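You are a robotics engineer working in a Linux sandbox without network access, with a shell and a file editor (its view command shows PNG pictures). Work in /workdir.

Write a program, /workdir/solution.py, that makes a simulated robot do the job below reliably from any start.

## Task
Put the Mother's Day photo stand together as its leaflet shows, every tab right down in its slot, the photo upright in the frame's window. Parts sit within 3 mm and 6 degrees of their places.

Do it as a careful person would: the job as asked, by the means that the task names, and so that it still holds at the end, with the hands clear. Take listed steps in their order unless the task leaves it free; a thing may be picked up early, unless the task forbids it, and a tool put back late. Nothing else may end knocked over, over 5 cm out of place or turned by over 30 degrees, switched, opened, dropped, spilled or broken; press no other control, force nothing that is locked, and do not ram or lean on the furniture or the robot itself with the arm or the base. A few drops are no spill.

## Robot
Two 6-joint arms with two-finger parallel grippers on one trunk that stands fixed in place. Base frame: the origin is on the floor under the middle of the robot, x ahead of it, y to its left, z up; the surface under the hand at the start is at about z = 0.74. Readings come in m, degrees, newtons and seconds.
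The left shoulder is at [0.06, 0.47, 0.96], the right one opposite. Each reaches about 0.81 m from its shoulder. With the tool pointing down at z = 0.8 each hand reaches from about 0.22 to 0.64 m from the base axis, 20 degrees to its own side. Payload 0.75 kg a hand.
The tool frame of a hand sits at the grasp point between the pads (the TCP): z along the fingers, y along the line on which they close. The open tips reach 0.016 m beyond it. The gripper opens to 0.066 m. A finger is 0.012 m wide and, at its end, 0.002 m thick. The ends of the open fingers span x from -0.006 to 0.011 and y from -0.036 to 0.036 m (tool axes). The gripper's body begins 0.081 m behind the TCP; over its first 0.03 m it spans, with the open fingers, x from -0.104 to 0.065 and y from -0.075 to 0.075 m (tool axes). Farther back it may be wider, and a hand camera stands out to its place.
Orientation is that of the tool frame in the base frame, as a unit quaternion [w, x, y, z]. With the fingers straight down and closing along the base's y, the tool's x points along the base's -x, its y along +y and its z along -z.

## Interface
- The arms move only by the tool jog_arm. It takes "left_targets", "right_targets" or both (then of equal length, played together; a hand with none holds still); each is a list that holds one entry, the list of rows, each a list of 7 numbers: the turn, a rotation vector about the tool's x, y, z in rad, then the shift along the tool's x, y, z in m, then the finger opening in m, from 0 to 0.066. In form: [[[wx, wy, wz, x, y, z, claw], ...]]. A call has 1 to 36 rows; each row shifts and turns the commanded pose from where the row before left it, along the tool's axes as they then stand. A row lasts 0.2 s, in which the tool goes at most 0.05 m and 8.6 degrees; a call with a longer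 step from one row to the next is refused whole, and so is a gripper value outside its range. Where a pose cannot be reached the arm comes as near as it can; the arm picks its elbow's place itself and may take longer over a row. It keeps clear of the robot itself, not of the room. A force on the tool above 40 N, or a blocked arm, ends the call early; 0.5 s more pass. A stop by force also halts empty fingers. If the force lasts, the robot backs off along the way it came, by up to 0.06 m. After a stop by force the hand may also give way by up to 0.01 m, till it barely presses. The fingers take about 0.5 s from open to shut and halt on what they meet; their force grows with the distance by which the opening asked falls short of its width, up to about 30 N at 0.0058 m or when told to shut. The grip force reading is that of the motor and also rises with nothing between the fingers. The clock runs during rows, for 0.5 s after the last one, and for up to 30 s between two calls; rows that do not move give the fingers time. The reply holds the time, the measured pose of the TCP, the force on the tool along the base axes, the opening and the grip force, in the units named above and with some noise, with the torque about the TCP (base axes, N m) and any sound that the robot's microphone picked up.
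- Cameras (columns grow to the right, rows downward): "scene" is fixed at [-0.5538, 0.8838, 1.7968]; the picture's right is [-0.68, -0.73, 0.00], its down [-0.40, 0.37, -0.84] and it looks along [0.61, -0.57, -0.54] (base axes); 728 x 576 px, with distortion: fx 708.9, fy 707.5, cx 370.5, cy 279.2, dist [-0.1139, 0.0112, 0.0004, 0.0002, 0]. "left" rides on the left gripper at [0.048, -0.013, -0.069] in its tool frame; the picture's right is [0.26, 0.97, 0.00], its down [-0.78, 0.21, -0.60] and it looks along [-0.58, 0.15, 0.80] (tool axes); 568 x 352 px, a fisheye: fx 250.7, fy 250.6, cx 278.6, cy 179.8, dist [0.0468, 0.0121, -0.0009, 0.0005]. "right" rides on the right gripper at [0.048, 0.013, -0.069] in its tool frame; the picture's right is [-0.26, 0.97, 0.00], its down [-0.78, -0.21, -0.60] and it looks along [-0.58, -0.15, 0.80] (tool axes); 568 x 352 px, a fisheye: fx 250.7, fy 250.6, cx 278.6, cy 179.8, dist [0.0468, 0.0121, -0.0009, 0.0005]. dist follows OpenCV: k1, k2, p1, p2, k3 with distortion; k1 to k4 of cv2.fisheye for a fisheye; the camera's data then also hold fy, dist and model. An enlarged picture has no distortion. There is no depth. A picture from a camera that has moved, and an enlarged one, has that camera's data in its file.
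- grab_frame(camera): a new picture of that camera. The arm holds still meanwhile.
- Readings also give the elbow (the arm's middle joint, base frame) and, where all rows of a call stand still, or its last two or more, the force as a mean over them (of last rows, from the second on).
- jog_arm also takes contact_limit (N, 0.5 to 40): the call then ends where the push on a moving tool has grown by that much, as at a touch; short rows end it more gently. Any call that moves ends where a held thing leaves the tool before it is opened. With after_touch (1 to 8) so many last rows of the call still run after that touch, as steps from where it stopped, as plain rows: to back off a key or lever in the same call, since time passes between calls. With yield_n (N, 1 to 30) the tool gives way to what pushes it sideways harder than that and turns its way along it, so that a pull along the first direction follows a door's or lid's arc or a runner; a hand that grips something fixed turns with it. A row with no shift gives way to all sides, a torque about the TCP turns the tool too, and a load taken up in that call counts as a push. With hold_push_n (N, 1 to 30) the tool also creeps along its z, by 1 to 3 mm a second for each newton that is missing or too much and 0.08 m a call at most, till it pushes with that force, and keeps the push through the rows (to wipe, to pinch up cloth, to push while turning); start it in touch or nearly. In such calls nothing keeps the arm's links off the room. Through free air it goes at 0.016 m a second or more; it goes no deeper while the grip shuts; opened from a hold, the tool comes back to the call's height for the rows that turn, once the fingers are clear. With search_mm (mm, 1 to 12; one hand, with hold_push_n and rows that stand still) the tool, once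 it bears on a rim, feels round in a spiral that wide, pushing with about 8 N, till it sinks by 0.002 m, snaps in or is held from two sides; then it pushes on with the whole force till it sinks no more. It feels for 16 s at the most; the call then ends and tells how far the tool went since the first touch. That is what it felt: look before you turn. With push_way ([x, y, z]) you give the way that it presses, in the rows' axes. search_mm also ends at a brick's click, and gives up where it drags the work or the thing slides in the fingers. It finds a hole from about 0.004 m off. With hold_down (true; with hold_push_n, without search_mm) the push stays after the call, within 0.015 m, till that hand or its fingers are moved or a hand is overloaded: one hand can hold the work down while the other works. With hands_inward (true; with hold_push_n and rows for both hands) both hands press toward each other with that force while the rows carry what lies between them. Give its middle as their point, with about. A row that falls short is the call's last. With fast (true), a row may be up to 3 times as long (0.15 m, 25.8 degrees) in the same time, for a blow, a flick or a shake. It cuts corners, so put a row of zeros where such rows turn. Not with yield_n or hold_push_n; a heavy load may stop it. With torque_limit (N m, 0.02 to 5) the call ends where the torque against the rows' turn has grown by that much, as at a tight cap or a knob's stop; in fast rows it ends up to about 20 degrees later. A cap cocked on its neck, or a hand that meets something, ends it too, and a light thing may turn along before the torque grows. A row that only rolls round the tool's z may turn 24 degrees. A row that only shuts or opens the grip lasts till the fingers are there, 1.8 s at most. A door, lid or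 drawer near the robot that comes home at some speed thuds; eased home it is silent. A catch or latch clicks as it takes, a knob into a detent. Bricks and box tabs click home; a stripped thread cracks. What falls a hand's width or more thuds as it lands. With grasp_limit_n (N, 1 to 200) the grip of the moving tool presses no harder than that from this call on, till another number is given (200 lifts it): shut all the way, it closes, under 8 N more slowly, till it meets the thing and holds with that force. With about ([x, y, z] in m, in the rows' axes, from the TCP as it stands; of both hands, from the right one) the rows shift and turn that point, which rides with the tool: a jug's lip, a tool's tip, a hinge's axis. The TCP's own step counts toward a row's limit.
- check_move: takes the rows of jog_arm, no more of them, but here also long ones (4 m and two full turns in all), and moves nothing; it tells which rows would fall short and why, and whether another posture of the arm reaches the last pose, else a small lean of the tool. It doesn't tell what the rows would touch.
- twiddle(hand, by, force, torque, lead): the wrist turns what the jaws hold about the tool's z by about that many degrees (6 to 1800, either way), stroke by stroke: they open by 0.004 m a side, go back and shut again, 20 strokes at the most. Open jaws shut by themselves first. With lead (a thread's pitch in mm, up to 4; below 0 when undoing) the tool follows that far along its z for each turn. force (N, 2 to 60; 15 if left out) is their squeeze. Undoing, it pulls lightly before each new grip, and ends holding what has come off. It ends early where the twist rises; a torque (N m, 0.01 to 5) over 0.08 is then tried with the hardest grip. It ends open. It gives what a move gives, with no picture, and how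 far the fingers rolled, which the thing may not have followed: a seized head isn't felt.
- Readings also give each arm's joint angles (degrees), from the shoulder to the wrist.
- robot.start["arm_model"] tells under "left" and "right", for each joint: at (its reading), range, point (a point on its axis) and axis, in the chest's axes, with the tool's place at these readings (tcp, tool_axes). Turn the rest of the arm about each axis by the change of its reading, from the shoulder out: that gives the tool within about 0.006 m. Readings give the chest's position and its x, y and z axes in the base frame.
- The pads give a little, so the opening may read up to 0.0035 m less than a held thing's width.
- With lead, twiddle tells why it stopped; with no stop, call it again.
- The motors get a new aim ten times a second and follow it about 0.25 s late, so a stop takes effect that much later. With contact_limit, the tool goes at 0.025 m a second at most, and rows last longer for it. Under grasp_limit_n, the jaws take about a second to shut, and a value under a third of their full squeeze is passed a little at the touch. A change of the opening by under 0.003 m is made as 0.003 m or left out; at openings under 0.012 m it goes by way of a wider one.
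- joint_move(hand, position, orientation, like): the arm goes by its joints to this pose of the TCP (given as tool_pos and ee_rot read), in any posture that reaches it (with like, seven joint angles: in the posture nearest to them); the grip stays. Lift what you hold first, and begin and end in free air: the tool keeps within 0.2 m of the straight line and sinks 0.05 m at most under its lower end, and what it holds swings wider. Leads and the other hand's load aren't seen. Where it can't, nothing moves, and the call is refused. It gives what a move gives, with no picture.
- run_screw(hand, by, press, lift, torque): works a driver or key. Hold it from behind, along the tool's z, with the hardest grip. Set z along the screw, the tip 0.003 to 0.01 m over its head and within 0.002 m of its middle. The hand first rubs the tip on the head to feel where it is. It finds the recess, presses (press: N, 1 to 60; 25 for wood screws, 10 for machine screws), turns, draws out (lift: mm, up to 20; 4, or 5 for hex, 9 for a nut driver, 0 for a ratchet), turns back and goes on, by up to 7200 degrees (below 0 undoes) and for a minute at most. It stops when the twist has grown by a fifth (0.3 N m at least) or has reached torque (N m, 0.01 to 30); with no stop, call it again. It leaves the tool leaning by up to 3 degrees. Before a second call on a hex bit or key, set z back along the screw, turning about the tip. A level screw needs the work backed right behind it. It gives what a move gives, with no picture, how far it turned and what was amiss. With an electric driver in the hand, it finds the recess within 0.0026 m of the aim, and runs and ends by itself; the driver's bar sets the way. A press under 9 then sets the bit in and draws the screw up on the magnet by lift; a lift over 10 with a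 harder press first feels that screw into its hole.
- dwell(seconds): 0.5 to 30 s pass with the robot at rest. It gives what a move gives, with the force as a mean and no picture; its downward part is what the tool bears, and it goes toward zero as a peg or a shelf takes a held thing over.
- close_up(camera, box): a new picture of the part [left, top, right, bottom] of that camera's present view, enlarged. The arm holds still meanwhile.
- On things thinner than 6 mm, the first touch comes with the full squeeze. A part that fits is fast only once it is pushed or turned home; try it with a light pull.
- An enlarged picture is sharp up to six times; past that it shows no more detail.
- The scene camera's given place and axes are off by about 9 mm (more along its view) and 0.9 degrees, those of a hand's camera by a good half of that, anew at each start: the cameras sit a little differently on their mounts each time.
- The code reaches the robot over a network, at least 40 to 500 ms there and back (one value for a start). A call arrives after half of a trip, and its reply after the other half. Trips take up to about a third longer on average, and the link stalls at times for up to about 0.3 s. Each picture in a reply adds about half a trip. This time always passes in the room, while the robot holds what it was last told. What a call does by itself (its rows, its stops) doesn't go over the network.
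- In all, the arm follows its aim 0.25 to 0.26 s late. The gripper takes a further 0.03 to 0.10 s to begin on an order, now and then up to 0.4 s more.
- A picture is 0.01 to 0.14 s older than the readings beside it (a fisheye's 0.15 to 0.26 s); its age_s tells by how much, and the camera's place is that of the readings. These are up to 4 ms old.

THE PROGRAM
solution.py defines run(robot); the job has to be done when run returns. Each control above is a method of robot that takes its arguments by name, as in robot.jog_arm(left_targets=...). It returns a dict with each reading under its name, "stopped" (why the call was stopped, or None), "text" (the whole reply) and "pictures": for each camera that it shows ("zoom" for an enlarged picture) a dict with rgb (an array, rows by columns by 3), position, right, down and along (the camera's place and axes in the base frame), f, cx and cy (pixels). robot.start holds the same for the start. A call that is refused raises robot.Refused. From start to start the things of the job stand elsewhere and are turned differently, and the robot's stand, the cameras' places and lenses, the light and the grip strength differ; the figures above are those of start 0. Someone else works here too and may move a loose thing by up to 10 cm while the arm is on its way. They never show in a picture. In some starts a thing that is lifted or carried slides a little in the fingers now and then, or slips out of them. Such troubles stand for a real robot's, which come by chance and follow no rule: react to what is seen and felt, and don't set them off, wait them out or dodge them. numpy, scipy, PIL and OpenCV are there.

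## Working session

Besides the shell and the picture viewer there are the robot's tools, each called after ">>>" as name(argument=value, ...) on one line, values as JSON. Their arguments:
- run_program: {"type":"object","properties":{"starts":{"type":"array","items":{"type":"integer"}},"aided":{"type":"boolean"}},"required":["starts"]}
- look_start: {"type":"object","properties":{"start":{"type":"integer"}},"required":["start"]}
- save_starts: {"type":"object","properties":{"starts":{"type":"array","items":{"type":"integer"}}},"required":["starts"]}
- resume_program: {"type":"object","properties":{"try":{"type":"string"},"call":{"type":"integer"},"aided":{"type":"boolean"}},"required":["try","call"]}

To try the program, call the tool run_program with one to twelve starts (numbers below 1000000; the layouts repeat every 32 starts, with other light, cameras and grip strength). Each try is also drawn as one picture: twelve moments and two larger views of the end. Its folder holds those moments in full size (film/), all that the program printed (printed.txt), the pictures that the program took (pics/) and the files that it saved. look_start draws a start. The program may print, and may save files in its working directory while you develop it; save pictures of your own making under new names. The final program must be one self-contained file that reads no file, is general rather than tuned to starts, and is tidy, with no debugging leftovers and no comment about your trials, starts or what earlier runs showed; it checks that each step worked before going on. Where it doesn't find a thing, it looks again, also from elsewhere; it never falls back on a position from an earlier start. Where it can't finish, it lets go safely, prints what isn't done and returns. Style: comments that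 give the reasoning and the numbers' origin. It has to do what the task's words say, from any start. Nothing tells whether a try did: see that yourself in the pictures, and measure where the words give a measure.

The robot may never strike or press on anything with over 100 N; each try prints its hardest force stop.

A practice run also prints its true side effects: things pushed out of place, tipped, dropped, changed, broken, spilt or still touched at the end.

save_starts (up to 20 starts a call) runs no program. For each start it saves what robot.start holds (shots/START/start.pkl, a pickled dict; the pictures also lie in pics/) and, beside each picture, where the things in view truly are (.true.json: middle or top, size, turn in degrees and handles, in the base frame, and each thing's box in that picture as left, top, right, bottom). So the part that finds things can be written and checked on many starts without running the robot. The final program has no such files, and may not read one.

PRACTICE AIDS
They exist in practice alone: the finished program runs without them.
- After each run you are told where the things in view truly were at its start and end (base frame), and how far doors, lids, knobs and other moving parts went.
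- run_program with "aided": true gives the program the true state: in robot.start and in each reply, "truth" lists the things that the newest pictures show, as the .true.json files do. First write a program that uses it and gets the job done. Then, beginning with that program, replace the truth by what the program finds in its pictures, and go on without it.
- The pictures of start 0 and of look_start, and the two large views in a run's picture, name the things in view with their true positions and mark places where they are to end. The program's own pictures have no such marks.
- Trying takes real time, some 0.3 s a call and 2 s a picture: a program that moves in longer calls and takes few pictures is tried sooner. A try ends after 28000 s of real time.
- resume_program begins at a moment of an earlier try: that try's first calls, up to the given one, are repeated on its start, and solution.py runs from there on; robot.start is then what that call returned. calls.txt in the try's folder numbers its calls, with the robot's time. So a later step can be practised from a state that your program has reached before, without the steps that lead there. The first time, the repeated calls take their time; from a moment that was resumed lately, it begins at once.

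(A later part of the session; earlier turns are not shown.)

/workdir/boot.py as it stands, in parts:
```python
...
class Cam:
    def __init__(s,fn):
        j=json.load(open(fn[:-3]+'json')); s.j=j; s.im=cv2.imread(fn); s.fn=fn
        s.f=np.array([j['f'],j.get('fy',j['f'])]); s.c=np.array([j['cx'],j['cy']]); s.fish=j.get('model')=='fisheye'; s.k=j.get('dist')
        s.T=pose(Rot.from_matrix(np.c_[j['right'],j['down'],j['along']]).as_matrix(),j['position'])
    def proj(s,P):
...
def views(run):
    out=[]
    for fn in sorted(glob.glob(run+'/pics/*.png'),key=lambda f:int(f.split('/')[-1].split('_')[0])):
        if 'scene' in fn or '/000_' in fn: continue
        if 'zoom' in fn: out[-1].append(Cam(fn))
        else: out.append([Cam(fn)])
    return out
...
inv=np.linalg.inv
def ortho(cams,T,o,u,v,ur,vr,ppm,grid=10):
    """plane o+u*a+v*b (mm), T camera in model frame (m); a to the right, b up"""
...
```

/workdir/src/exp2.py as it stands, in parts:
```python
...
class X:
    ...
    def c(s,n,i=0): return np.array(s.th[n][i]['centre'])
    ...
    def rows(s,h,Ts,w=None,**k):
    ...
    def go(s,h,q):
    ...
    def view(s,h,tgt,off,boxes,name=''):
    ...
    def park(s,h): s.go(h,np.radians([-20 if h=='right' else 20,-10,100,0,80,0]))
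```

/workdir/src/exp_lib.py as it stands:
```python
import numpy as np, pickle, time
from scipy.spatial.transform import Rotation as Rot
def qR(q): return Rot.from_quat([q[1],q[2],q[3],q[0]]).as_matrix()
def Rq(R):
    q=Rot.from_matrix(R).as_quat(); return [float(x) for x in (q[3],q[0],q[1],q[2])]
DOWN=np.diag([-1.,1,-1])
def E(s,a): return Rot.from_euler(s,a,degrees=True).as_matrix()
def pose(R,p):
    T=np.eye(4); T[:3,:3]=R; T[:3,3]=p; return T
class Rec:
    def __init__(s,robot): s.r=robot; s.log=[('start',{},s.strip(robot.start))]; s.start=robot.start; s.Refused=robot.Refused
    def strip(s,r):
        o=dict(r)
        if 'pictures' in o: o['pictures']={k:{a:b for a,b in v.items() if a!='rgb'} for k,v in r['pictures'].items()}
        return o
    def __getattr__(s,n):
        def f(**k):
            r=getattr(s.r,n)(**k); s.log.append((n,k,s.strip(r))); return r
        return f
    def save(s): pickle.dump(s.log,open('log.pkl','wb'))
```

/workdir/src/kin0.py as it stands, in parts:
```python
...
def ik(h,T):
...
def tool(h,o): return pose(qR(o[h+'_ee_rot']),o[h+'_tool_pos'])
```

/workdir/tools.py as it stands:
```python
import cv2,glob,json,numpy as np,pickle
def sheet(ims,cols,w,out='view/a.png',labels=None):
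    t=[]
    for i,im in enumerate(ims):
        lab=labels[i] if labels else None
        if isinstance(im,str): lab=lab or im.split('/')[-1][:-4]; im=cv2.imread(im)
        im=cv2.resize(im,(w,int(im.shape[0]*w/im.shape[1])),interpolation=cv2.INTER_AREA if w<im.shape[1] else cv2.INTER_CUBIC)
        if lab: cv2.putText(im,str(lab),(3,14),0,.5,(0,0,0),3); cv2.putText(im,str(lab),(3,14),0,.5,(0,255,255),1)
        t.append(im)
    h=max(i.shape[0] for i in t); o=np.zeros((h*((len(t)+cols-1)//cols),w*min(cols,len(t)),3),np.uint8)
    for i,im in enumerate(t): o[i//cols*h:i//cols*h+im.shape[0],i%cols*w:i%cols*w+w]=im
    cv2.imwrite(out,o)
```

View /workdir/view/a.png

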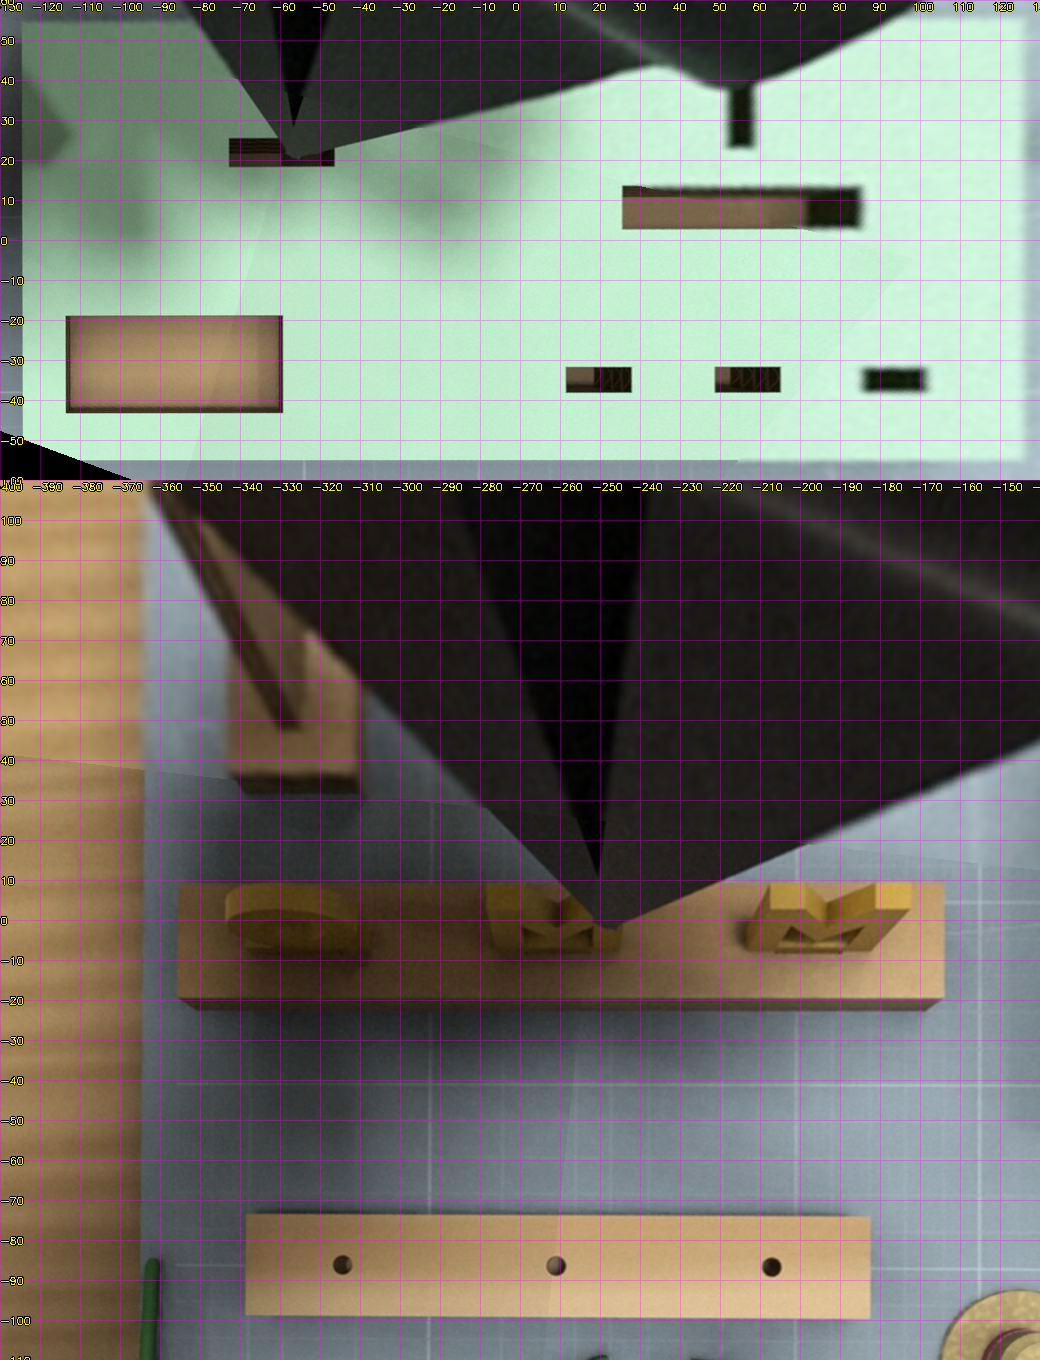

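```bash
cd /workdir && cat > src/e3.py <<'EOF'
def run(robot):
    x=X(robot); B=x.c('slotted base')
    W=[[130,5,290,165],[270,5,430,165]]; O=[[200,5,360,165]]; S=[[225,30,335,140]]
    x.rows('right',[x.T['right']],w=0); x.park('right')
    P=np.array([.40,.08,1.0]); h='right'
    for i,yaw in enumerate([0,-90,90]):
        x.go('left',ik('left',pose(E('z',yaw)@DOWN,P))[0])
        x.view(h,P+[0,0,.04],[0,-.24,0],W+O,'hand')
    x.rows('left',[x.T['left']],w=0.01); x.r.grab_frame(camera=h); x.r.close_up(camera=h,box=O[0])
    for yaw in [90,0]:
        x.go('left',ik('left',pose(E('z',yaw)@DOWN,P))[0])
        x.view(h,P+[0,0,.0],[0,-.19,0],[[215,15,345,145]],'tips')
    x.rows('left',[x.T['left']],w=0); x.park('left')
    x.view(h,x.c('navy dress form')+[0,0,.05],[-.2,0,.03],W+O,'dress top')
    x.view(h,x.c('sloping strut')+[0,0,.01],[-.06,-.2,.09],O,'strut side')
    x.view(h,B+[0,-.30,.02],[-.17,-.02,.09],O,'letters')
    x.park(h)
    x.r.save()
EOF
cat src/exp_lib.py src/kin0.py src/exp2.py src/e3.py > solution.py
```

```text
(no output)
```

>>> run_program(starts=[25], aided=true)

```text
start 25: the program ran to its end; ended at 197 s after 65 calls; force stops 0; side effects: none; picture: runs/008_start25/film.png
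truly, at the start (base frame, m): pocket frame middle [0.587, 0.259, 0.831], turned -90.0 degrees; mounted photo middle [0.504, 0.259, 0.81], turned -90.0 degrees; heart crest middle [0.417, 0.259, 0.779], turned -90.0 degrees; sloping strut middle [0.571, -0.341, 0.799], turned -90.0 degrees; navy dress form middle [0.587, -0.241, 0.84], turned -90.0 degrees; little sun hat middle [0.34, 0.142, 0.757], turned -117.0 degrees; letter m middle [0.497, -0.206, 0.772], turned -90.0 degrees; letter o middle [0.497, -0.336, 0.773], turned -90.0 degrees; letter m middle [0.497, -0.271, 0.772], turned -90.0 degrees; matchbox planter middle [0.405, 0.069, 0.763], turned -139.0 degrees; short paper rose middle [0.316, -0.142, 0.758], turned -28.0 degrees; short paper rose middle [0.314, -0.292, 0.758], turned 95.0 degrees; tall paper rose middle [0.451, -0.208, 0.755], turned 1.0 degrees; photo stand project board middle [0.462, -0.006, 0.753], turned -90.0 degrees; slotted base middle [0.502, -0.006, 0.759], turned -90.0 degrees; photo stand leaflet middle [0.783, -0.093, 0.873], turned -100.0 degrees
truly, at the end (base frame, m): pocket frame middle [0.587, 0.259, 0.831], turned -90.0 degrees; mounted photo middle [0.504, 0.259, 0.81], turned -90.0 degrees; heart crest middle [0.417, 0.259, 0.779], turned -90.0 degrees; sloping strut middle [0.571, -0.341, 0.799], turned -90.0 degrees; navy dress form middle [0.587, -0.241, 0.84], turned -90.0 degrees; little sun hat middle [0.34, 0.142, 0.757], turned -117.0 degrees; letter m middle [0.497, -0.206, 0.772], turned -90.0 degrees; letter o middle [0.497, -0.336, 0.773], turned -90.0 degrees; letter m middle [0.497, -0.271, 0.772], turned -90.0 degrees; matchbox planter middle [0.405, 0.069, 0.763], turned -139.0 degrees; short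 paper rose middle [0.316, -0.142, 0.758], turned -28.0 degrees; short paper rose middle [0.314, -0.292, 0.758], turned 95.0 degrees; tall paper rose middle [0.451, -0.208, 0.755], turned 1.0 degrees; cardboard base middle [0.585, 0.493, 0.745], turned 98.0 degrees
STOP stopped in row 3 (right hand): the arm was blocked; the commanded pose is now the measured one
```

```bash
cd /workdir; cat > b2.py <<'EOF'
from boot import *
V=views('runs/008_start25'); log=pickle.load(open('runs/008_start25/log.pkl','rb'))
st=[]
for n,k,o in log:
    if 'left_tool_pos' in o: last=o
    if n=='grab_frame': st.append(last)
ims=[]
for i,u in [(0,[1,0,0]),(1,[0,1,0]),(2,[0,1,0])]:
    T=inv(tool('left',st[i]))@V[i][0].T; print(T[:3,3])
    ims.append(ortho(V[i],T,[0,0,0],u,[0,0,-1],(-130,110),(-60,260),2.6,20))
cv2.imwrite('view/a.png',np.hstack(ims))
EOF
python3 b2.py
```

```text
[-0.0005 -0.2427 -0.043 ]
[-0.2433 -0.0021 -0.0432]
[ 0.2431  0.     -0.0448]
```

View /workdir/view/a.png

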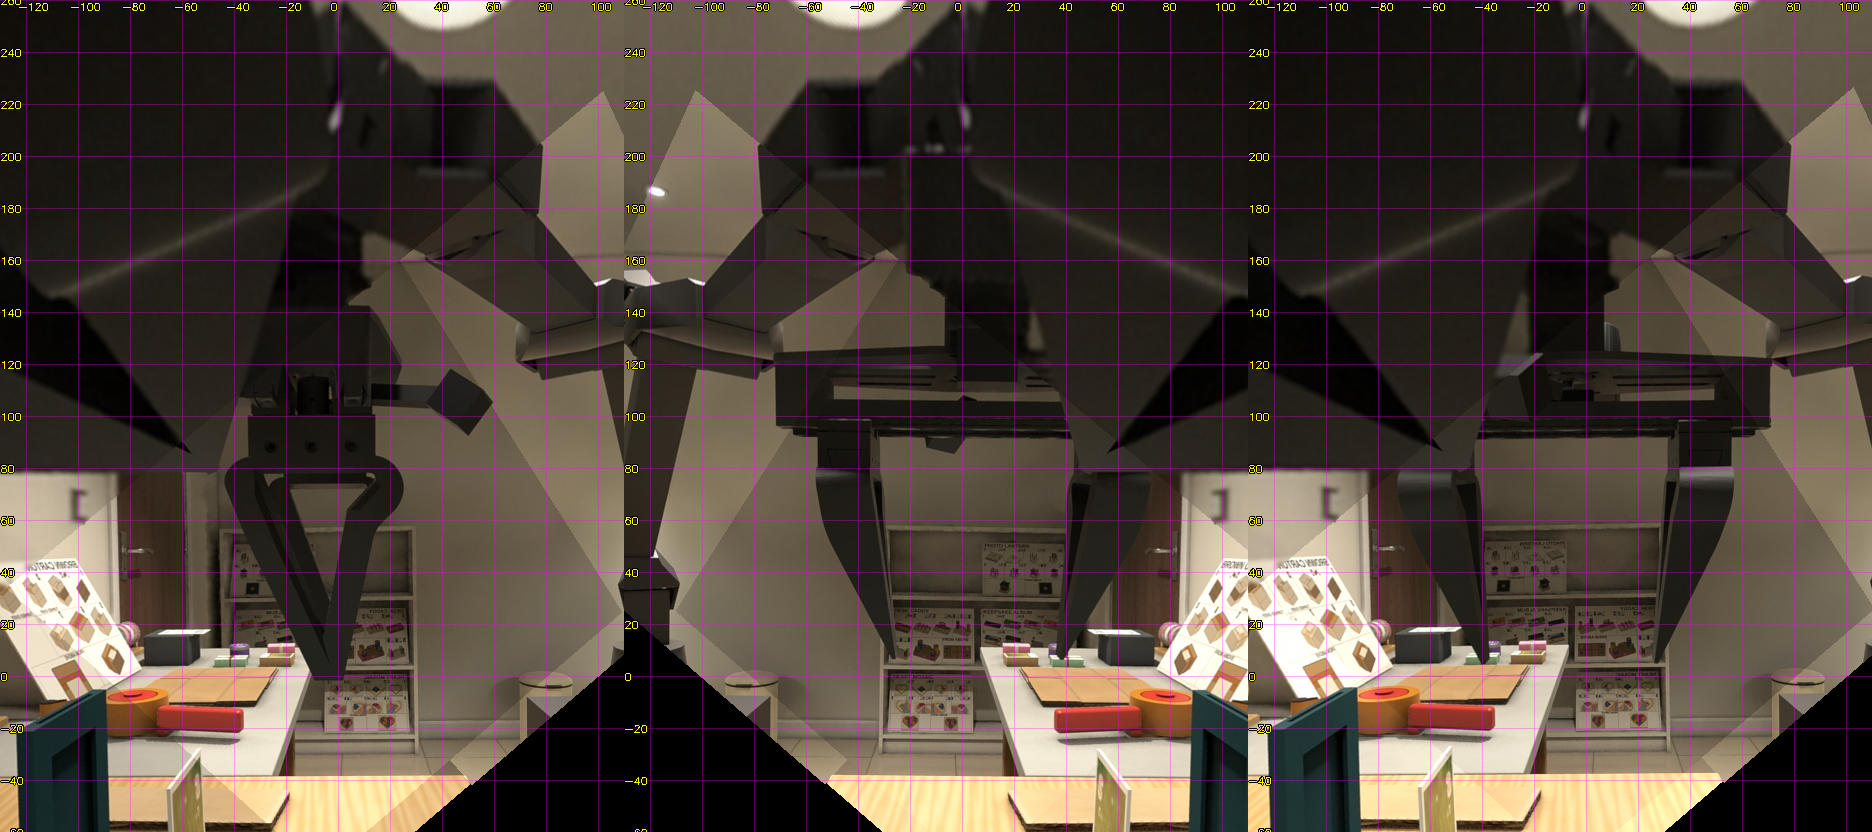

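```bash
cd /workdir; cat >> b2.py <<'EOF'
for i,(n,k,o) in enumerate(log):
    if o.get('stopped'): print(i,n,o['right_tool_pos'],o['right_joint angles'],o['right_ft_force'],o['left_tool_pos'],np.round(k['right_targets'][0][0],3),len(k['right_targets'][0]), log[i-1][0],log[i-1][2].get('right_joint angles'))
print(len(V),[k.get('name') for n,k,o in log if n=='grab_frame'])
ims=[]
for i,u in [(4,[0,1,0]),(5,[1,0,0])]:
    T=inv(tool('left',st[i]))@V[i][0].T; print(T[:3,3],st[i]['left_width'])
    o=ortho(V[i],T,[0,0,0],u,[0,0,-1],(-45,45),(-15,75),7,10); ims.append(((o/255.)**.55*255).astype(np.uint8))
cv2.imwrite('view/a.png',np.hstack(ims))
EOF
python3 b2.py
```

```text
[-0.0005 -0.2427 -0.043 ]
[-0.2433 -0.0021 -0.0432]
[ 0.2431  0.     -0.0448]
52 jog_arm [0.5871, -0.4692, 0.9854] [-17.3, 32.1, 0.0, 72.1, 52.9, 80.6, -100.7] [-3.1, 1.0, -1.4] [0.3805, 0.5868, 1.0591] [-0.038  0.001  0.05   0.019  0.007  0.014  0.   ] 7 jog_arm [-17.3, 31.6, 0.0, 71.0, 53.1, 80.9, -100.5]
9 ['hand', 'hand', 'hand', None, 'tips', 'tips', 'dress top', 'strut side', 'letters']
[ 0.1936 -0.0003 -0.0035] 0.0102
[ 0.0011 -0.1934 -0.0039] 0.0102
```

View /workdir/view/a.png

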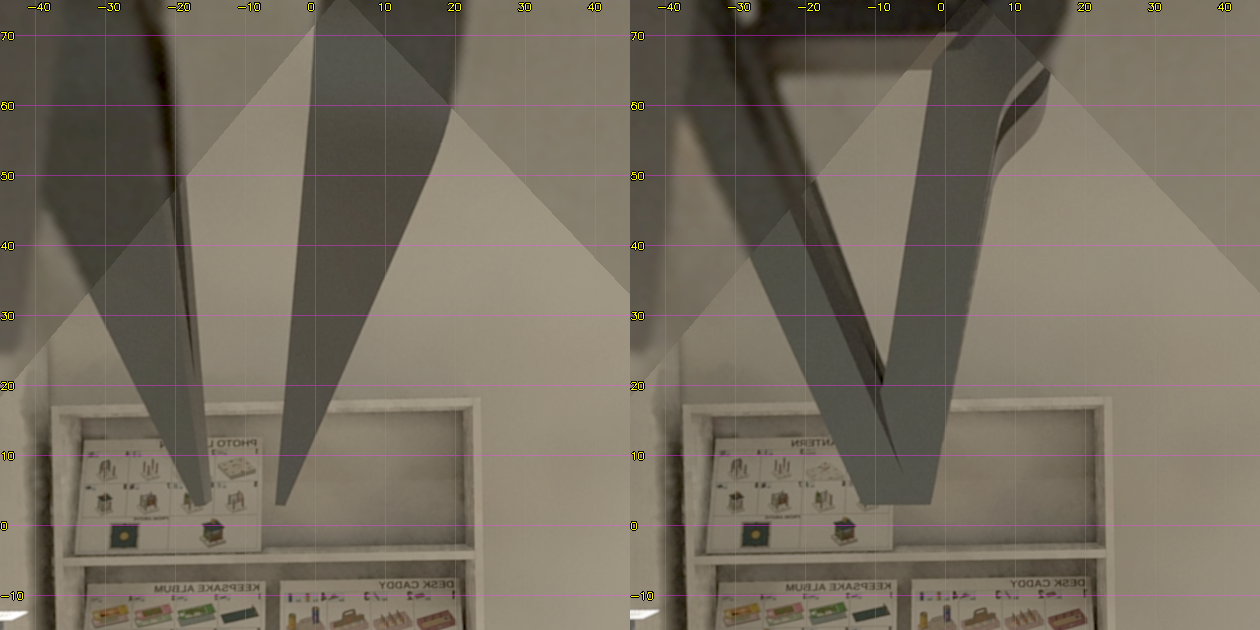

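```bash
cd /workdir; cat > src/p0_head.py <<'EOF'
"""Puts the Mother's Day photo stand together."""
import itertools

import cv2
import numpy as np
from scipy.optimize import least_squares
from scipy.spatial import ConvexHull
from scipy.spatial.transform import Rotation

MM = 1e-3
DEG = np.pi / 180
X, Y, Z = np.eye(3)


# ---------------------------------------------------------------- poses

def pose(turn=None, at=(0, 0, 0)):
    """A 4x4 pose from a rotation matrix and a position."""
    out = np.eye(4)
    if turn is not None:
        out[:3, :3] = turn
    out[:3, 3] = at
    return out


def shift(by):
    return pose(None, by)


def rot(vector):
    """The rotation matrix of a rotation vector."""
    return cv2.Rodrigues(np.asarray(vector, float))[0]


def rotvec(turn):
    return Rotation.from_matrix(turn[:3, :3]).as_rotvec()


def motion(step):
    """The pose of a step: a rotation vector, then a shift."""
    return pose(rot(step[:3]), step[3:])


def step_of(frame):
    return np.r_[rotvec(frame), frame[:3, 3]]


def inv(frame):
    return pose(frame[:3, :3].T, -frame[:3, :3].T @ frame[:3, 3])


def apply(frame, points):
    return np.asarray(points) @ frame[:3, :3].T + frame[:3, 3]


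def norm(vectors):
    return np.linalg.norm(vectors, axis=-1)


def unit(vectors):
    return vectors / (norm(vectors)[..., None] + 1e-12)


def spread(degrees, mm):
    """The covariance of a step with these standard deviations."""
    return np.diag(np.r_[np.ones(3) * degrees * DEG, np.ones(3) * mm * MM] ** 2)


def adjoint(frame):
    """Takes a small step given in the frame's axes to the axes that the frame is given in."""
    turn = frame[:3, :3]
    return np.block([[turn, np.zeros((3, 3))], [np.cross(frame[:3, 3], turn.T).T, turn]])

EOF
cat > src/p1_shapes.py <<'EOF'

# ---------------------------------------------------------------- shapes

# What the surfaces look like under white light (red, green, blue), read off close-ups.
COLOURS = {
    'unknown': (128, 128, 128), 'mat': (140, 155, 168), 'table': (190, 145, 90), 'wood': (195, 155, 105),
    'mint': (190, 240, 200), 'flutes': (52, 42, 30), 'card': (125, 95, 60), 'teal': (16, 48, 54),
    'paper': (190, 188, 182), 'red': (160, 45, 48), 'pink': (185, 100, 130), 'navy': (28, 26, 44),
    'gold': (150, 110, 35), 'straw': (185, 160, 105), 'soil': (110, 85, 70), 'box': (150, 148, 142),
    'green': (48, 90, 45), 'black': (38, 38, 38)}
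PAINT = {name: index for index, name in enumerate(COLOURS)}


class Solid:
    """The convex hull of some points, given in mm. Without a colour it is a hole."""

    def __init__(self, points, colour=None):
        self.points = np.asarray(points, float) * MM
        self.paint = PAINT[colour] if colour else -1
        hull = ConvexHull(self.points)
        self.planes = hull.equations[np.unique(hull.equations.round(5), axis=0, return_index=True)[1]]
        self.edges = []
        for face, neighbours in enumerate(hull.neighbors):
            for corner, other in enumerate(neighbours):
                normals = hull.equations[[face, other], :3]
                if other > face and normals[0] @ normals[1] < 0.9999:
                    self.edges.append(np.r_[self.points[np.delete(hull.simplices[face], corner)], normals])


def block(xs, ys, zs, colour=None):
    return Solid(list(itertools.product(xs, ys, zs)), colour)


def span(middle, size):
    return middle - size / 2, middle + size / 2


def plate(thickness, outline, colour=None):
    """A convex outline of (y, z) points, drawn out along x."""
    return Solid([(x, y, z) for x in span(0, thickness) for y, z in outline], colour)


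def mirrored(half):
    return [(side * y, z) for y, z in half for side in (1, -1)]


def circle(radius, sides):
    """A polygon that runs as far outside the circle as inside it."""
    angles = (np.arange(sides) + 0.5) * 2 * np.pi / sides
    return np.c_[np.cos(angles), np.sin(angles)] * radius * 3 / (1 + 2 * np.cos(np.pi / sides))


def lathe(profile, colour=None, sides=16, x=0, y=0):
    """A convex profile of (radius, z) points, turned about z."""
    return Solid([(x + u, y + v, z) for radius, z in profile for u, v in circle(radius, sides)], colour)


class Shape:
    """A union of solids less some holes, with points spread along all edges."""

    def __init__(self, *parts, pitch=1.5):
        self.solids = [part for part in parts if part.paint >= 0]
        parts = self.solids + [part for part in parts if part.paint < 0]
        self.planes = np.vstack([part.planes for part in parts])
        self.first = np.cumsum([0] + [len(part.planes) for part in parts])
        self.paints = np.array([solid.paint for solid in self.solids])
        self.corners = np.vstack([solid.points for solid in self.solids])
        self.low, self.high = self.corners.min(0), self.corners.max(0)
        marks = []
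        for start, end, *normals in (edge for part in parts for edge in part.edges):
            count = int(np.ceil(norm(end - start) / (pitch * MM)))
            marks += [(start + (end - start) * (i + 0.5) / count, unit(end - start), *normals)
                      for i in range(count)]
        self.marks = np.array(marks)

    def cast(self, origin, rays):
        """Distance, paint and surface normal where each ray first meets the shape."""
        slope = rays @ self.planes[:, :3].T + 1e-12
        meet = -(self.planes[:, :3] @ origin + self.planes[:, 3]) / slope
        enter = np.maximum.reduceat(np.where(slope < 0, meet, -9), self.first[:-1], axis=1)
        leave = np.minimum.reduceat(np.where(slope > 0, meet, 9), self.first[:-1], axis=1)
        count = len(self.solids)
        depth = enter[:, :count]
        for hole in range(count, enter.shape[1]):
            inside = (enter[:, [hole]] - 1e-6 < depth) & (depth < leave[:, [hole]])
            depth = np.where(inside, leave[:, [hole]], depth)
        depth = np.where((depth > 0) & (depth < leave[:, :count] - 1e-6), depth, 9)
        nearest = depth.min(1)
        face = np.abs(meet - nearest[:, None]).argmin(1)
        facing = -np.sign(slope[np.arange(len(rays)), face])
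        return nearest, self.paints[depth.argmin(1)], self.planes[face, :3] * facing[:, None]

    def distance(self, points):
        """A lower bound of each point's distance from the solids."""
        count = len(self.solids)
        planes = self.planes[:self.first[count]]
        return np.maximum.reduceat(points @ planes[:, :3].T + planes[:, 3], self.first[:count], axis=1).min(1)


class Body:
    """A shape at a pose in the board's frame."""

    def __init__(self, name, shape, at):
        self.name, self.shape, self.pose = name, shape, at


def cast(bodies, origin, rays):
    """Distance (9 for none), paint, normal and body index of what each ray meets."""
    depth, paint = np.full(len(rays), 9.0), np.zeros(len(rays), int)
    normal, owner = np.zeros((len(rays), 3)), np.full(len(rays), -1)
    for index, body in enumerate(bodies):
        start, local = apply(inv(body.pose), origin), rays @ body.pose[:3, :3] + 1e-12
        low, high = (body.shape.low - start) / local, (body.shape.high - start) / local
        enter = np.maximum(np.minimum(low, high).max(1), 0)
        near = np.flatnonzero((enter < np.maximum(low, high).min(1)) & (enter < depth))
        if len(near):
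            far, paints, normals = body.shape.cast(start, local[near])
            front = far < depth[near]
            hit = near[front]
            depth[hit], paint[hit], owner[hit] = far[front], paints[front], index
            normal[hit] = normals[front] @ body.pose[:3, :3].T
    return depth, paint, normal, owner

EOF
cat > src/p3_vision.py <<'EOF'

# ---------------------------------------------------------------- vision

def tone(rgb):
    """Brightness and two hue ratios as logarithms, so that exposure and colour cast only add to them."""
    red, green, blue = np.moveaxis(np.log(np.asarray(rgb, np.float32) + 10), -1, 0)
    return np.stack([(red + green + blue) / 3, red - green, blue - green], -1)


TONES = tone(list(COLOURS.values()))


def mismatch(tones, paint):
    """How unlike the paint the tones are, as a sum of squared deviations. Shade changes brightness much
    and hue little."""
    slack = 0.07 + 0.2 * np.abs(TONES[paint]) + 0.08 * (TONES[paint][..., :1] < 4.2)
    slack[..., 0] = 0.6
    return (((tones - TONES[paint]) / slack) ** 2).sum(-1)


class Picture:
    """An image with its lens."""

    def __init__(self, data):
        self.rgb = np.asarray(data['rgb'], np.float32)
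        self.focal = np.array([data['f'], data.get('fy', data['f'])])
        self.centre = np.array([data['cx'], data['cy']])
        self.size = np.array(self.rgb.shape[1::-1])
        self.model = data.get('model')
        self.tint = np.zeros(3, np.float32)
        # The lens as a table from the angle off the axis to the radius in the image.
        self.angles = np.linspace(0, 1.5 if self.model != 'radial' else 0.9, 3000)
        self.radii = self.angles if self.model == 'fisheye' else np.tan(self.angles)
        if self.model:
            terms = data['dist'][:4 if self.model == 'fisheye' else 2]
            self.radii = self.radii * np.polyval([*terms[::-1], 1], self.radii ** 2)

    def project(self, points):
        off = norm(points[..., :2]) + 1e-12
        radius = np.interp(np.arctan2(off, points[..., 2]), self.angles, self.radii, right=50)
        return points[..., :2] * (radius / off)[..., None] * self.focal + self.centre

    def rays(self, pixels):
        flat = (pixels - self.centre) / self.focal
        angle = np.interp(norm(flat), self.radii, self.angles)[..., None]
        return np.concatenate([unit(flat) * np.sin(angle), np.cos(angle)], -1)

    def shows(self, pixels, border=3):
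        inside = ((pixels > border) & (pixels < self.size - 1 - border)).all(-1)
        if self.model == 'fisheye':  # black outside a circle of about 280 px
            inside &= norm(pixels - self.centre) < 278 - border
        return inside

    def sample(self, pixels):
        return cv2.remap(self.rgb, pixels.astype(np.float32), None, cv2.INTER_CUBIC,
                         borderMode=cv2.BORDER_REPLICATE).clip(0, 255)

    def grid(self, step):
        return np.stack(np.meshgrid(*[np.arange(step // 2, n, step) for n in self.size]), -1).astype(float)


class View:
    """Pictures from one camera pose, and the robot's own parts as they stood then."""

    def __init__(self, pictures, at, robot_parts=()):
        self.pictures, self.pose, self.robot_parts = pictures, at, list(robot_parts)

    def cast(self, picture, pixels, bodies):
        return cast(list(bodies) + self.robot_parts, self.pose[:3, 3],
                    picture.rays(pixels.reshape(-1, 2)) @ self.pose[:3, :3].T)

    def balance(self, bodies):
        """Takes each picture's exposure and colour cast from the large, known surfaces."""
        for picture in self.pictures:
            pixels = picture.grid(16)
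            paint = self.cast(picture, pixels, bodies)[1]
            known = np.isin(paint, [PAINT['mat'], PAINT['table'], PAINT['mint']]) & picture.shows(pixels).ravel()
            if known.sum() > 30:
                picture.tint = np.median((tone(picture.sample(pixels)).reshape(-1, 3) - TONES[paint])[known], 0)
            else:
                picture.tint = self.pictures[0].tint


class Edges:
    """The edge points of some bodies that a picture should show, and how well the picture matches each of
    them at every offset across its edge."""

    def __init__(self, view, picture, targets, others, reach, spacing):
        self.view, self.picture, self.reach = view, picture, reach
        self.points, self.along, self.owner = self.outline(targets)
        self.keep(picture.shows(self.pixels()), 'points', 'along', 'owner')
        self.start = self.pixels()
        ahead = picture.project(apply(inv(view.pose), self.points + self.along * 1e-4))
        self.across = unit(ahead - self.start)[:, ::-1] * (1, -1)
        self.paints = np.zeros((len(self.points), 2), int)
        self.score = np.zeros((len(self.points), 2 * reach + 1))
        self.offset = self.score.copy()
        if len(self.points):
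            self.thin_out(spacing)
            self.keep_visible(list(targets) + [body for body in others if body not in targets])
        if len(self.points):
            self.match()

    def keep(self, which, *names):
        for name in names or ('points', 'along', 'owner', 'start', 'across', 'paints', 'score', 'offset'):
            setattr(self, name, getattr(self, name)[which])

    def pixels(self, moved=np.eye(4)):
        return self.picture.project(apply(inv(self.view.pose) @ moved, self.points))

    def outline(self, targets):
        """Silhouette edges, and creases that face the camera."""
        points, along, owner = [], [], []
        for index, body in enumerate(targets):
            at, way, one, two = body.shape.marks.transpose(1, 0, 2)
            sight = apply(inv(body.pose), self.view.pose[:3, 3]) - at
            front = (one * sight).sum(1) > 0, (two * sight).sum(1) > 0
            shown = (front[0] != front[1]) | (front[0] & ((one * two).sum(1) < 0.6))
            points.append(apply(body.pose, at[shown]))
            along.append(way[shown] @ body.pose[:3, :3].T)
            owner += [index] * shown.sum()
        return np.vstack(points), np.vstack(along), np.array(owner, int)

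    def thin_out(self, spacing):
        """One point for each stretch of an edge; edges that coincide in the picture count once."""
        steep = np.abs(self.across[:, 0]) > 0.707
        far = norm(self.points - self.view.pose[:3, 3])
        line = (np.cross(self.points, self.along) * np.sign(self.along @ (3.1, 1.7, 1))[:, None] / (0.5 * MM))
        cells = np.c_[np.where(steep, self.start[:, 1], self.start[:, 0]) // spacing, line.round(), steep]
        order = np.argsort(far)
        self.keep(order[np.unique(cells[order], axis=0, return_index=True)[1]])

    def keep_visible(self, bodies):
        """Looks just past each point on both sides: an edge shows where the two sides differ, nothing hides
        the point, and no other edge runs so close that the two blur into one."""
        steps = np.array([-2.5, -0.6, 0.6, 2.5])[:, None, None]
        depth, paint, normal, _ = (found.reshape(4, len(self.points), *found.shape[1:]) for found in
                                   self.view.cast(self.picture, self.start + steps * self.across, bodies))
        far = norm(self.points - self.view.pose[:3, 3])
        slack = 0.7 * MM + 3 * far / self.picture.focal[0]
        bent = (normal[:-1] * normal[1:]).sum(-1) < 0.6
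        differ = (paint[1] != paint[2]) | bent[1]
        exposed = (depth[1:3].min(0) > far - 3 * slack) & (np.abs(depth[1:3] - far).min(0) < slack)
        alone = (paint[0] == paint[1]) & (paint[2] == paint[3])
        self.paints = paint[1:3].T
        self.keep(differ & exposed & alone)

    def profiles(self):
        """The colours along a line across each edge, averaged over a few pixels along the edge."""
        offsets = np.arange(-self.reach - 3, self.reach + 4)
        line = self.start[:, None] + offsets[:, None] * self.across[:, None]
        ahead = self.across[:, None, ::-1] * (1, -1)
        rgb = np.mean([self.picture.sample(line + step * ahead) for step in (-2, -1, 0, 1, 2)], 0)
        return rgb, self.picture.shows(line[:, 3:-3], 2)

    def match(self):
        rgb, shown = self.profiles()
        light = (rgb / 255) ** GAMMA
        slope = norm(light[:, 3:-1] - light[:, 1:-3])
        contrast = norm(rgb[:, 4:-2] - rgb[:, 2:-4]) / (norm(rgb[:, 3:-3]) + 60)
        tones = tone((rgb[:, 1:] + rgb[:, :-1]) / 2) - self.picture.tint
        score = shown * contrast ** 2 / (contrast ** 2 + 0.05 ** 2)
        for side, paint in zip((tones[:, :-5], tones[:, 5:]), self.paints.T[..., None]):
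            score *= np.where(paint > 0, 1 / (1 + (mismatch(side, paint) / 6) ** 2), 0.8)
        self.take_peaks(slope, score)

    def take_peaks(self, response, score):
        """Keeps the score only at the response's peaks, which a parabola places between the pixels."""
        before, here, after = response[:, :-2], response[:, 1:-1], response[:, 2:]
        self.score = score * ((here > before) & (here >= after))
        between = (after - before) / (2 * np.maximum(2 * here - before - after, 1e-9))
        self.offset = np.arange(-self.reach, self.reach + 1) + between.clip(-0.5, 0.5)

    def shifts(self, moved):
        return ((self.pixels(moved) - self.start) * self.across).sum(1)

    def slopes(self, frame, step):
        """How far each point has gone across its edge after a step in the frame, and the derivative of that."""
        moves = [frame @ motion(step + nudge) @ inv(frame) for nudge in np.r_[np.zeros((1, 6)), np.eye(6) * 1e-5]]
        shifts = np.array([self.shifts(moved) for moved in moves])
        return shifts[0], (shifts[1:] - shifts[0]).T / 1e-5


class Rules(Edges):
    """The same for the thin white lines printed on the mat."""

    def outline(self, targets):
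        return *RULES, np.zeros(len(RULES[0]), int) - 1

    def keep_visible(self, bodies):
        paint = self.view.cast(self.picture, self.start + np.array([-5, 5])[:, None, None] * self.across, bodies)[1]
        self.keep((paint.reshape(2, -1) == PAINT['mat']).all(0)
                  & (norm(self.points - self.view.pose[:3, 3]) < self.picture.focal[0] * 1.4 * MM))

    def match(self):
        rgb, shown = self.profiles()
        tones = tone(rgb) - self.picture.tint
        bright = tones[..., 0]
        ridge = (bright[:, 3:-3] - np.maximum(bright[:, :-6], bright[:, 6:])).clip(0)
        plain = 1 / (1 + (mismatch(tones[:, 3:-3], PAINT['mat']) / 6) ** 2)
        self.take_peaks(2 * bright[:, 2:-2] - bright[:, :-4] - bright[:, 4:],
                        0.7 * shown * plain * ridge ** 3 / (ridge ** 3 + 0.03 ** 3))


GAMMA = 1.0


class Fit:
    """Finds the rigid motion of some bodies that lays their edges on those in the views.

    The motion is sought as a step in `frame` with the covariance `prior`. Afterwards `moved` is that motion
    in the board's frame, `info` the inverse covariance that the pictures alone give the step, and `share`
    the part of the expected edge points that was found."""

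    def __init__(self, views, targets, others, frame, prior, rules=False, spacing=7):
        self.views, self.targets, self.others, self.frame = views, targets, others, frame
        self.kinds = [Edges, Rules] if rules else [Edges]
        self.spacing, self.prior = spacing, prior
        self.step, self.info = np.zeros(6), np.zeros((6, 6))
        self.share, self.count, self.found = 0.0, 0, 0.0
        for doubt, widths in ((1, (3, 2, 1.2)), (0, (1.5, 1, 0.7, 0.7))):
            self.gather(doubt)
            if self.count < 8:
                break
            if doubt:
                self.search()
            for width in widths:
                self.refine(width)

    @property
    def moved(self):
        return self.frame @ motion(self.step) @ inv(self.frame)

    def gather(self, doubt):
        """Collects the edges at the present step, looking as far to their sides as the prior asks."""
        self.origin = self.step.copy()
        targets = [Body(body.name, body.shape, self.moved @ body.pose) for body in self.targets]
        others = [body for body in self.others if body not in self.targets]
        sigma = np.sqrt(np.diag(self.prior))
        self.edges = []
        for view in self.views:
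            nearest = min(self.targets, key=lambda body: norm(body.pose[:3, 3] - view.pose[:3, 3]))
            far = max(norm(nearest.pose[:3, 3] - view.pose[:3, 3]), 0.08)
            lever = min(norm(apply(nearest.pose, nearest.shape.corners) - self.frame[:3, 3]).max() / far, 1)
            angle = 2.5 * np.hypot(sigma[:3].max() * lever, sigma[3:].max() / min(far, 0.2))
            for picture, kind in itertools.product(view.pictures, self.kinds):
                reach = int(min(4 + doubt * angle * picture.focal[0], 70))
                self.edges.append(kind(view, picture, targets, others, reach, self.spacing))
        self.edges = [edges for edges in self.edges if len(edges.points)]
        self.count = sum(len(edges.points) for edges in self.edges)

    def slopes(self, edges):
        """The edges were gathered at the step `origin`; this is how they lie at the present one."""
        return edges.slopes(self.frame @ motion(self.origin), step_of(inv(motion(self.origin)) @ motion(self.step)))

    def search(self):
        """Draws steps from the prior, keeps those that match best and draws again round them, ever closer.
        This gets past neighbouring edges, at which a mere descent would stop."""
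        random = np.random.default_rng(0)
        stride = self.count // 350 + 1
        slopes = [self.slopes(edges)[1][::stride] for edges in self.edges]
        root = np.linalg.cholesky(self.prior)
        sway = np.vstack(slopes) @ root
        strength, axes = np.linalg.eigh(sway.T @ sway / len(sway))
        draws = random.normal(size=(2500, 6))
        draws[0] = 0
        for width in np.geomspace(max(np.sqrt(strength.sum()) / 3.5, 1.5), 1.2, 7):
            total = 0
            for edges, slope in zip(self.edges, slopes):
                gaps = np.subtract.outer(*[np.arange(edges.score.shape[1])] * 2)
                near = np.exp(-gaps ** 2 * 2 / width ** 2)
                table = np.pad((edges.score[::stride] ** 4 @ near) ** 0.25, ((0, 0), (1, 1)))
                index = (draws @ (slope @ root).T + edges.reach + 1.5).clip(0, table.shape[1] - 1).astype(int)
                total = total + table[np.arange(len(slope)), index].sum(1)
            best = draws[np.argsort((draws ** 2).sum(1) * 0.004 - total / len(sway))[:30]]
            scatter = np.minimum(0.5 * width / np.sqrt(strength + 1e-9), 0.5)
            draws = np.r_[best, best.repeat(25, 0) + random.normal(size=(750, 6)) * scatter @ axes.T]
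        self.step = root @ best[0]

    def refine(self, width):
        """One Gauss-Newton step toward the nearest good edge of each point."""
        info, pull, self.found = np.zeros((6, 6)), np.zeros(6), 0.0
        for edges in self.edges:
            shifts, slope = self.slopes(edges)
            misses = edges.offset - shifts[:, None]
            scale = max(edges.picture.focal[0] / 500, 1)  # the shapes are no finer in a close-up
            weights = edges.score / (1 + (misses / (width * scale)) ** 2) ** 2
            pick = np.arange(len(shifts)), weights.argmax(1)
            edges.miss, edges.weight = misses[pick], weights[pick]
            edges.hit = (np.abs(edges.miss) < 1.2 * scale) & (edges.score[pick] > 0.15)
            # Neighbouring points err alike, so each counts as good to a pixel only.
            info += slope.T * edges.weight @ slope / scale ** 2
            pull += slope.T @ (edges.weight * edges.miss) / scale ** 2
            self.found += edges.hit.sum()
        stiffness = np.linalg.inv(self.prior)
        self.step = self.step + np.linalg.solve(info + stiffness, pull - stiffness @ self.step)
        self.info, self.share = info, self.found / self.count

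EOF
cat > kitp.py <<'EOF'
# parametric kit for measuring
P0=dict(ly=56.5,lp=37,lx=-35,lw=16.5,lt=6.5, fx=8,fy=55,fw=60.5,ft=11, sx=33,sy=55,sw=20.5,st=7, dx=22,dy=-60,dw=26.5,dt=7, px=-31,py=-86.5,pw=54.5,pt=24.5,floor=753,
 top=769,rt=767,mz=749,mx=-40,
 r1x=-5,r1y=-265,r1t=29,r1w=192, r2x=-86,r2y=-265,r2t=26,r2w=156,r2p=54,r2r=2.4, r3x=62,r3y=-335,r3t=50,r3w=30, r4x=85,r4y=-235,r4t=30,r4w=60,
 r5x=85,r5y=265,r5t=34,r5w=130, r6x=0,r6y=265,r6t=26,r6w=110, r7x=-85,r7y=265,r7t=28,r7w=110)
def board(p):
    g=lambda k:(span(p[k+'x'],p[k+'t']),span(p[k+'y'],p[k+'w']))
    I=np.eye(4)
    racks=[Body('rack%d'%i,Shape(block(*g('r%d'%i),(p['mz'],p['rt']),'wood'),*([lathe([(p['r2r'],750),(p['r2r'],p['rt'])],None,12,p['r2x'],p['r2y']+k*p['r2p']) for k in(-1,0,1)] if i==2 else []),pitch=2.5),I) for i in range(1,8)]
    zz=(p['floor'],p['top'])
    base=Shape(block((-55,55),(-125,125),(p['top']-.02,p['top']),'mint'),block((-55,55),(-125,125),(p['mz'],p['top']-.02),'flutes'),block((-50,50),(-120,120),(750,p['floor']+.01),'card'),
      *[block(span(p['lx'],p['lt']),span(p['ly']+k*p['lp'],p['lw']),zz) for k in(-1,0,1)],block(*g('f'),zz),block(*g('d'),zz),block(*g('p'),zz),block(span(p['sx'],p['sw']),span(p['sy'],p['st']),zz),pitch=2)
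    mat=Shape(block(span(p['mx'],340),(-380,380),(p['mz']-.02,p['mz']),'mat'),block(span(p['mx'],340),(-380,380),(740,p['mz']-.02),'card'),pitch=5)
    return [Body('base',base,I),Body('mat',mat,I)]+racks
TABLE=Body('table',Shape(block((-240,600),(-600,700),(710,740),'table'),pitch=500),np.eye(4))
def mkrules(ox=-40,oy=0,z=749):
    a=[(x,y,z) for x in np.arange(-3,4)*50+ox for y in np.arange(-372.5,375,5)]; b=[(x,y,z) for y in np.arange(-7,8)*50+oy for x in np.arange(-202.5,125,5)]
    return np.array(a+b)*MM,np.array([Y]*len(a)+[X]*len(b))
RULES=mkrules()
def ring(z,x,y): return [(a,b,z) for a in x for b in y]
FINGER=Shape(Solid(ring(16,(-5,5),(0,1.3))+ring(-29,(-18,18),(3,20)),'black'),Solid(ring(-29,(-18,18),(3,20))+ring(-44,(-30,30),(3,26))+ring(-62,(-30,30),(3,26))+ring(-80,(-22,22),(0,24)),'black'))
def fingers(T,w): return [Body('finger',FINGER,T@pose(rot(Z*a))@shift(Y*w/2)) for a in(0,np.pi)]
def rough():
    B=lambda n,x,y,*s:Body(n,Shape(*s),shift(np.array([x,y,767])*MM))
    return [B('frame',85,265,block(span(0,10.6),span(0,113),(0,146),'teal')),B('photo',2,265,block(span(0,2),span(0,80),(0,104),'paper')),
     B('crest',-85,265,block(span(0,10),span(0,90),(0,8),'teal'),plate(7,mirrored([(1,8),(20,25),(15,38)]),'red')),
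     B('strut',50,-335,Solid([(x,y,z) for y in(-3.3,3.3) for x,z in[(0,0),(38,0),(8,81),(0,81)]],'card')),
     B('dress',85,-235,plate(7,mirrored([(33,45),(12,105)]),'navy'),plate(7,mirrored([(12,105),(20,145),(5,155)]),'navy'),plate(7,mirrored([(5,0),(5,45)]),'navy'),plate(7,mirrored([(20,0),(20,8)]),'navy')),
     *[B('l',-5,y,plate(6,mirrored([(16,0),(16,28)]),'gold')) for y in(-200,-265,-330)]]
EOF
cat > dev.py <<'EOF'
from tools import *
import time,os
np.set_printoptions(precision=2,suppress=True,linewidth=170)
def loadpic(fn):
    j=json.load(open(fn[:-3]+'json')); j['rgb']=cv2.imread(fn)[...,::-1]; return j
def campose(j): return pose(Rotation.from_matrix(np.c_[j['right'],j['down'],j['along']]).as_matrix(),j['position'])
def picgroups(run):
    out=[]
    for fn in sorted(glob.glob(run+'/pics/*.png'),key=lambda f:int(f.split('/')[-1].split('_')[0])):
        if 'scene' in fn or '/000_' in fn: continue
        if 'zoom' in fn: out[-1][1].append(loadpic(fn))
        else: out.append((fn.split('_')[-1][:-4],[loadpic(fn)]))
    return out
def draw(view,pic,bodies,others=(),fit=None,s=2):
    im=cv2.resize(pic.rgb[...,::-1].astype(np.uint8),None,fx=s,fy=s,interpolation=cv2.INTER_CUBIC)
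    if fit is None:
        e=Edges(view,pic,bodies,others,2,3)
        for p in e.start: cv2.circle(im,tuple(((p+.5)*s*16-8).astype(int).tolist()),10,(255,0,255),-1,cv2.LINE_AA,4)
    else:
      for e in fit.edges:
        if e.picture is pic:
            for p,h in zip(e.start+fit.slopes(e)[0][:,None]*e.across,e.hit): cv2.circle(im,tuple(((p+.5)*s*16-8).astype(int).tolist()),12*s,(255,80,0) if h else (0,0,255),-1,cv2.LINE_AA,4)
    return im
def ortho(view,o,u,v,ur,vr,ppm,grid=10,gain=1):
    a,b=np.meshgrid(np.arange(ur[0]*ppm,ur[1]*ppm)/ppm,np.arange(vr[1]*ppm,vr[0]*ppm,-1)/ppm)
    P=apply(inv(view.pose),(np.array(o)+a[...,None]*np.array(u)+b[...,None]*np.array(v))/1000); out=np.zeros(a.shape+(3,),np.uint8)
    for c in view.pictures:
        p=c.project(P); m=c.shows(p,1); out[m]=((c.sample(p)[...,::-1]/255)**(1/gain)*255)[m]
    if grid:
        ov=out.copy()
        for g in range(-1000,1000,grid):
            cv2.line(ov,(int((g-ur[0])*ppm),0),(int((g-ur[0])*ppm),9999),(255,0,255),1); cv2.line(ov,(0,int((vr[1]-g)*ppm)),(9999,int((vr[1]-g)*ppm)),(255,0,255),1)
        out=cv2.addWeighted(out,.7,ov,.3,0)
        for g in range(-1000,1000,grid):
            for col,w in (((0,0,0),2),((0,255,255),1)):
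                cv2.putText(out,str(g),(int((g-ur[0])*ppm)-8,10),0,.35,col,w); cv2.putText(out,str(g),(0,int((vr[1]-g)*ppm)+4),0,.35,col,w)
    return out
EOF
cat > m1.py <<'EOF'
for f in ['src/p0_head.py','src/p1_shapes.py','src/p3_vision.py','kitp.py','dev.py']: exec(compile(open(f).read(),f,'exec'))
CAM={'left':pose(np.array([[0.25669,-0.77508,-0.57739],[0.9665,0.20602,0.1531],[0.00028,-0.59734,0.80199]]),[.0482,-.01235,-.0675]),
'right':pose(np.array([[-0.25682,-0.77505,-0.57736],[0.96646,-0.20603,-0.15331],[-0.00014,-0.59737,0.80197]]),[.04806,.01355,-.0695])}
def getviews(run,O):
    V=[]
    for h,js in picgroups(run):
        T=shift(-np.array(O))@campose(js[0]); v=View([Picture(j) for j in js],T,fingers(T@inv(CAM[h]),0)); v.h=h; v.read=T; V.append(v)
    return V
def setpose(v,T):
    for b in v.robot_parts: b.pose=T@inv(v.pose)@b.pose
    v.pose=T
def loc(v,B,R,prior,zoom=False,rules=True):
    v.balance(B+R)
    f=Fit([v if zoom else View(v.pictures[:1],v.pose,v.robot_parts)],B,R,v.pose,prior,rules=rules); T=v.pose; f.after=inv(f.moved)@v.pose; return f
EOF
cat > m2.py <<'EOF'
exec(open('m1.py').read())
V=getviews('runs/007_start7',[.452,-.056,0])+getviews('runs/008_start25',[.502,-.006,0])[6:]
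B=board(P0); R=rough()+[TABLE]; ims=[]
for i,v in enumerate(V):
    t=time.time()
    f=loc(v,B+R[:1],R[1:],spread(3,7),rules=False); setpose(v,f.after); s0=f.share
    f=loc(v,B+R[:1],R[1:],spread(.7,3)); ims.append(draw(v,v.pictures[0],B,R,f)); setpose(v,f.after)
    print(i,v.h,step_of(inv(v.read)@v.pose)/np.r_[[DEG]*3,[MM]*3],round(s0,2),round(f.share,2),f.count,round(time.time()-t,1))
pickle.dump([v.pose for v in V],open('poses.pkl','wb'))
sheet(ims,5,380,labels=[f'{i} ' for i in range(len(V))])
EOF
python3 m2.py
```

```text
0 right [ 3.4  -3.49  0.63  6.02  6.39 -2.64] 0.91 0.74 388 0.1
1 right [ 2.52  2.07  3.83 -4.28  1.94 -4.07] 0.65 0.76 543 0.1
2 right [ 2.4   2.17  3.51 -1.5   2.46 -1.17] 0.53 0.5 576 0.1
3 right [  5.15   1.77   3.42  -0.7  -15.46   2.31] 0.57 0.45 383 0.1
4 right [  5.25   2.74   3.03   3.   -14.17   1.31] 0.57 0.5 191 0.1
5 right [  5.26   1.06   3.33  -0.02 -13.76  -0.73] 0.37 0.45 291 0.1
6 right [-4.27 -0.24  1.85 -1.67  4.53 -2.12] 0.56 0.66 248 0.1
7 right [-1.84 -0.21  5.06  2.59  8.82  3.36] 0.55 0.38 479 0.1
8 right [-3.24  1.45  3.71 -0.77 -0.31 -5.39] 0.97 0.75 257 0.1
9 right [ 2.33  1.52  4.73  0.77  1.53 -2.24] 0.73 0.3 362 0.1
10 left [ 2.86 -0.71 -3.13 -0.65  0.37  1.45] 0.86 0.86 377 0.1
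11 left [ 2.   -1.16 -3.27  1.06 -7.19  4.68] 0.75 0.62 617 0.2
12 left [ 3.32  0.11 -1.79  4.54 -8.87  4.19] 0.77 0.82 266 0.1
13 left [-2.62  3.7   0.1  -3.88 -6.59  7.46] 0.82 0.72 350 0.1
14 left [  1.87  -3.01  -4.02  -0.52 -13.84   0.37] 0.72 0.62 296 0.1
15 left [  0.44  -1.18  -4.25  -5.96 -12.77   0.88] 0.64 0.76 291 0.1
16 left [-4.01  2.98 -0.27  1.98 -5.38  4.44] 0.58 0.68 392 0.1
17 right [ -3.71   4.27   0.99  -5.22  -5.06 -15.22] 0.53 0.37 272 0.1
18 right [  1.1   -1.31  -1.79   3.96  -7.85 -12.47] 0.78 0.81 202 0.1
19 right [-3.08  3.23 -0.26  0.31  2.43 -8.47] 0.57 0.51 213 0.1
```

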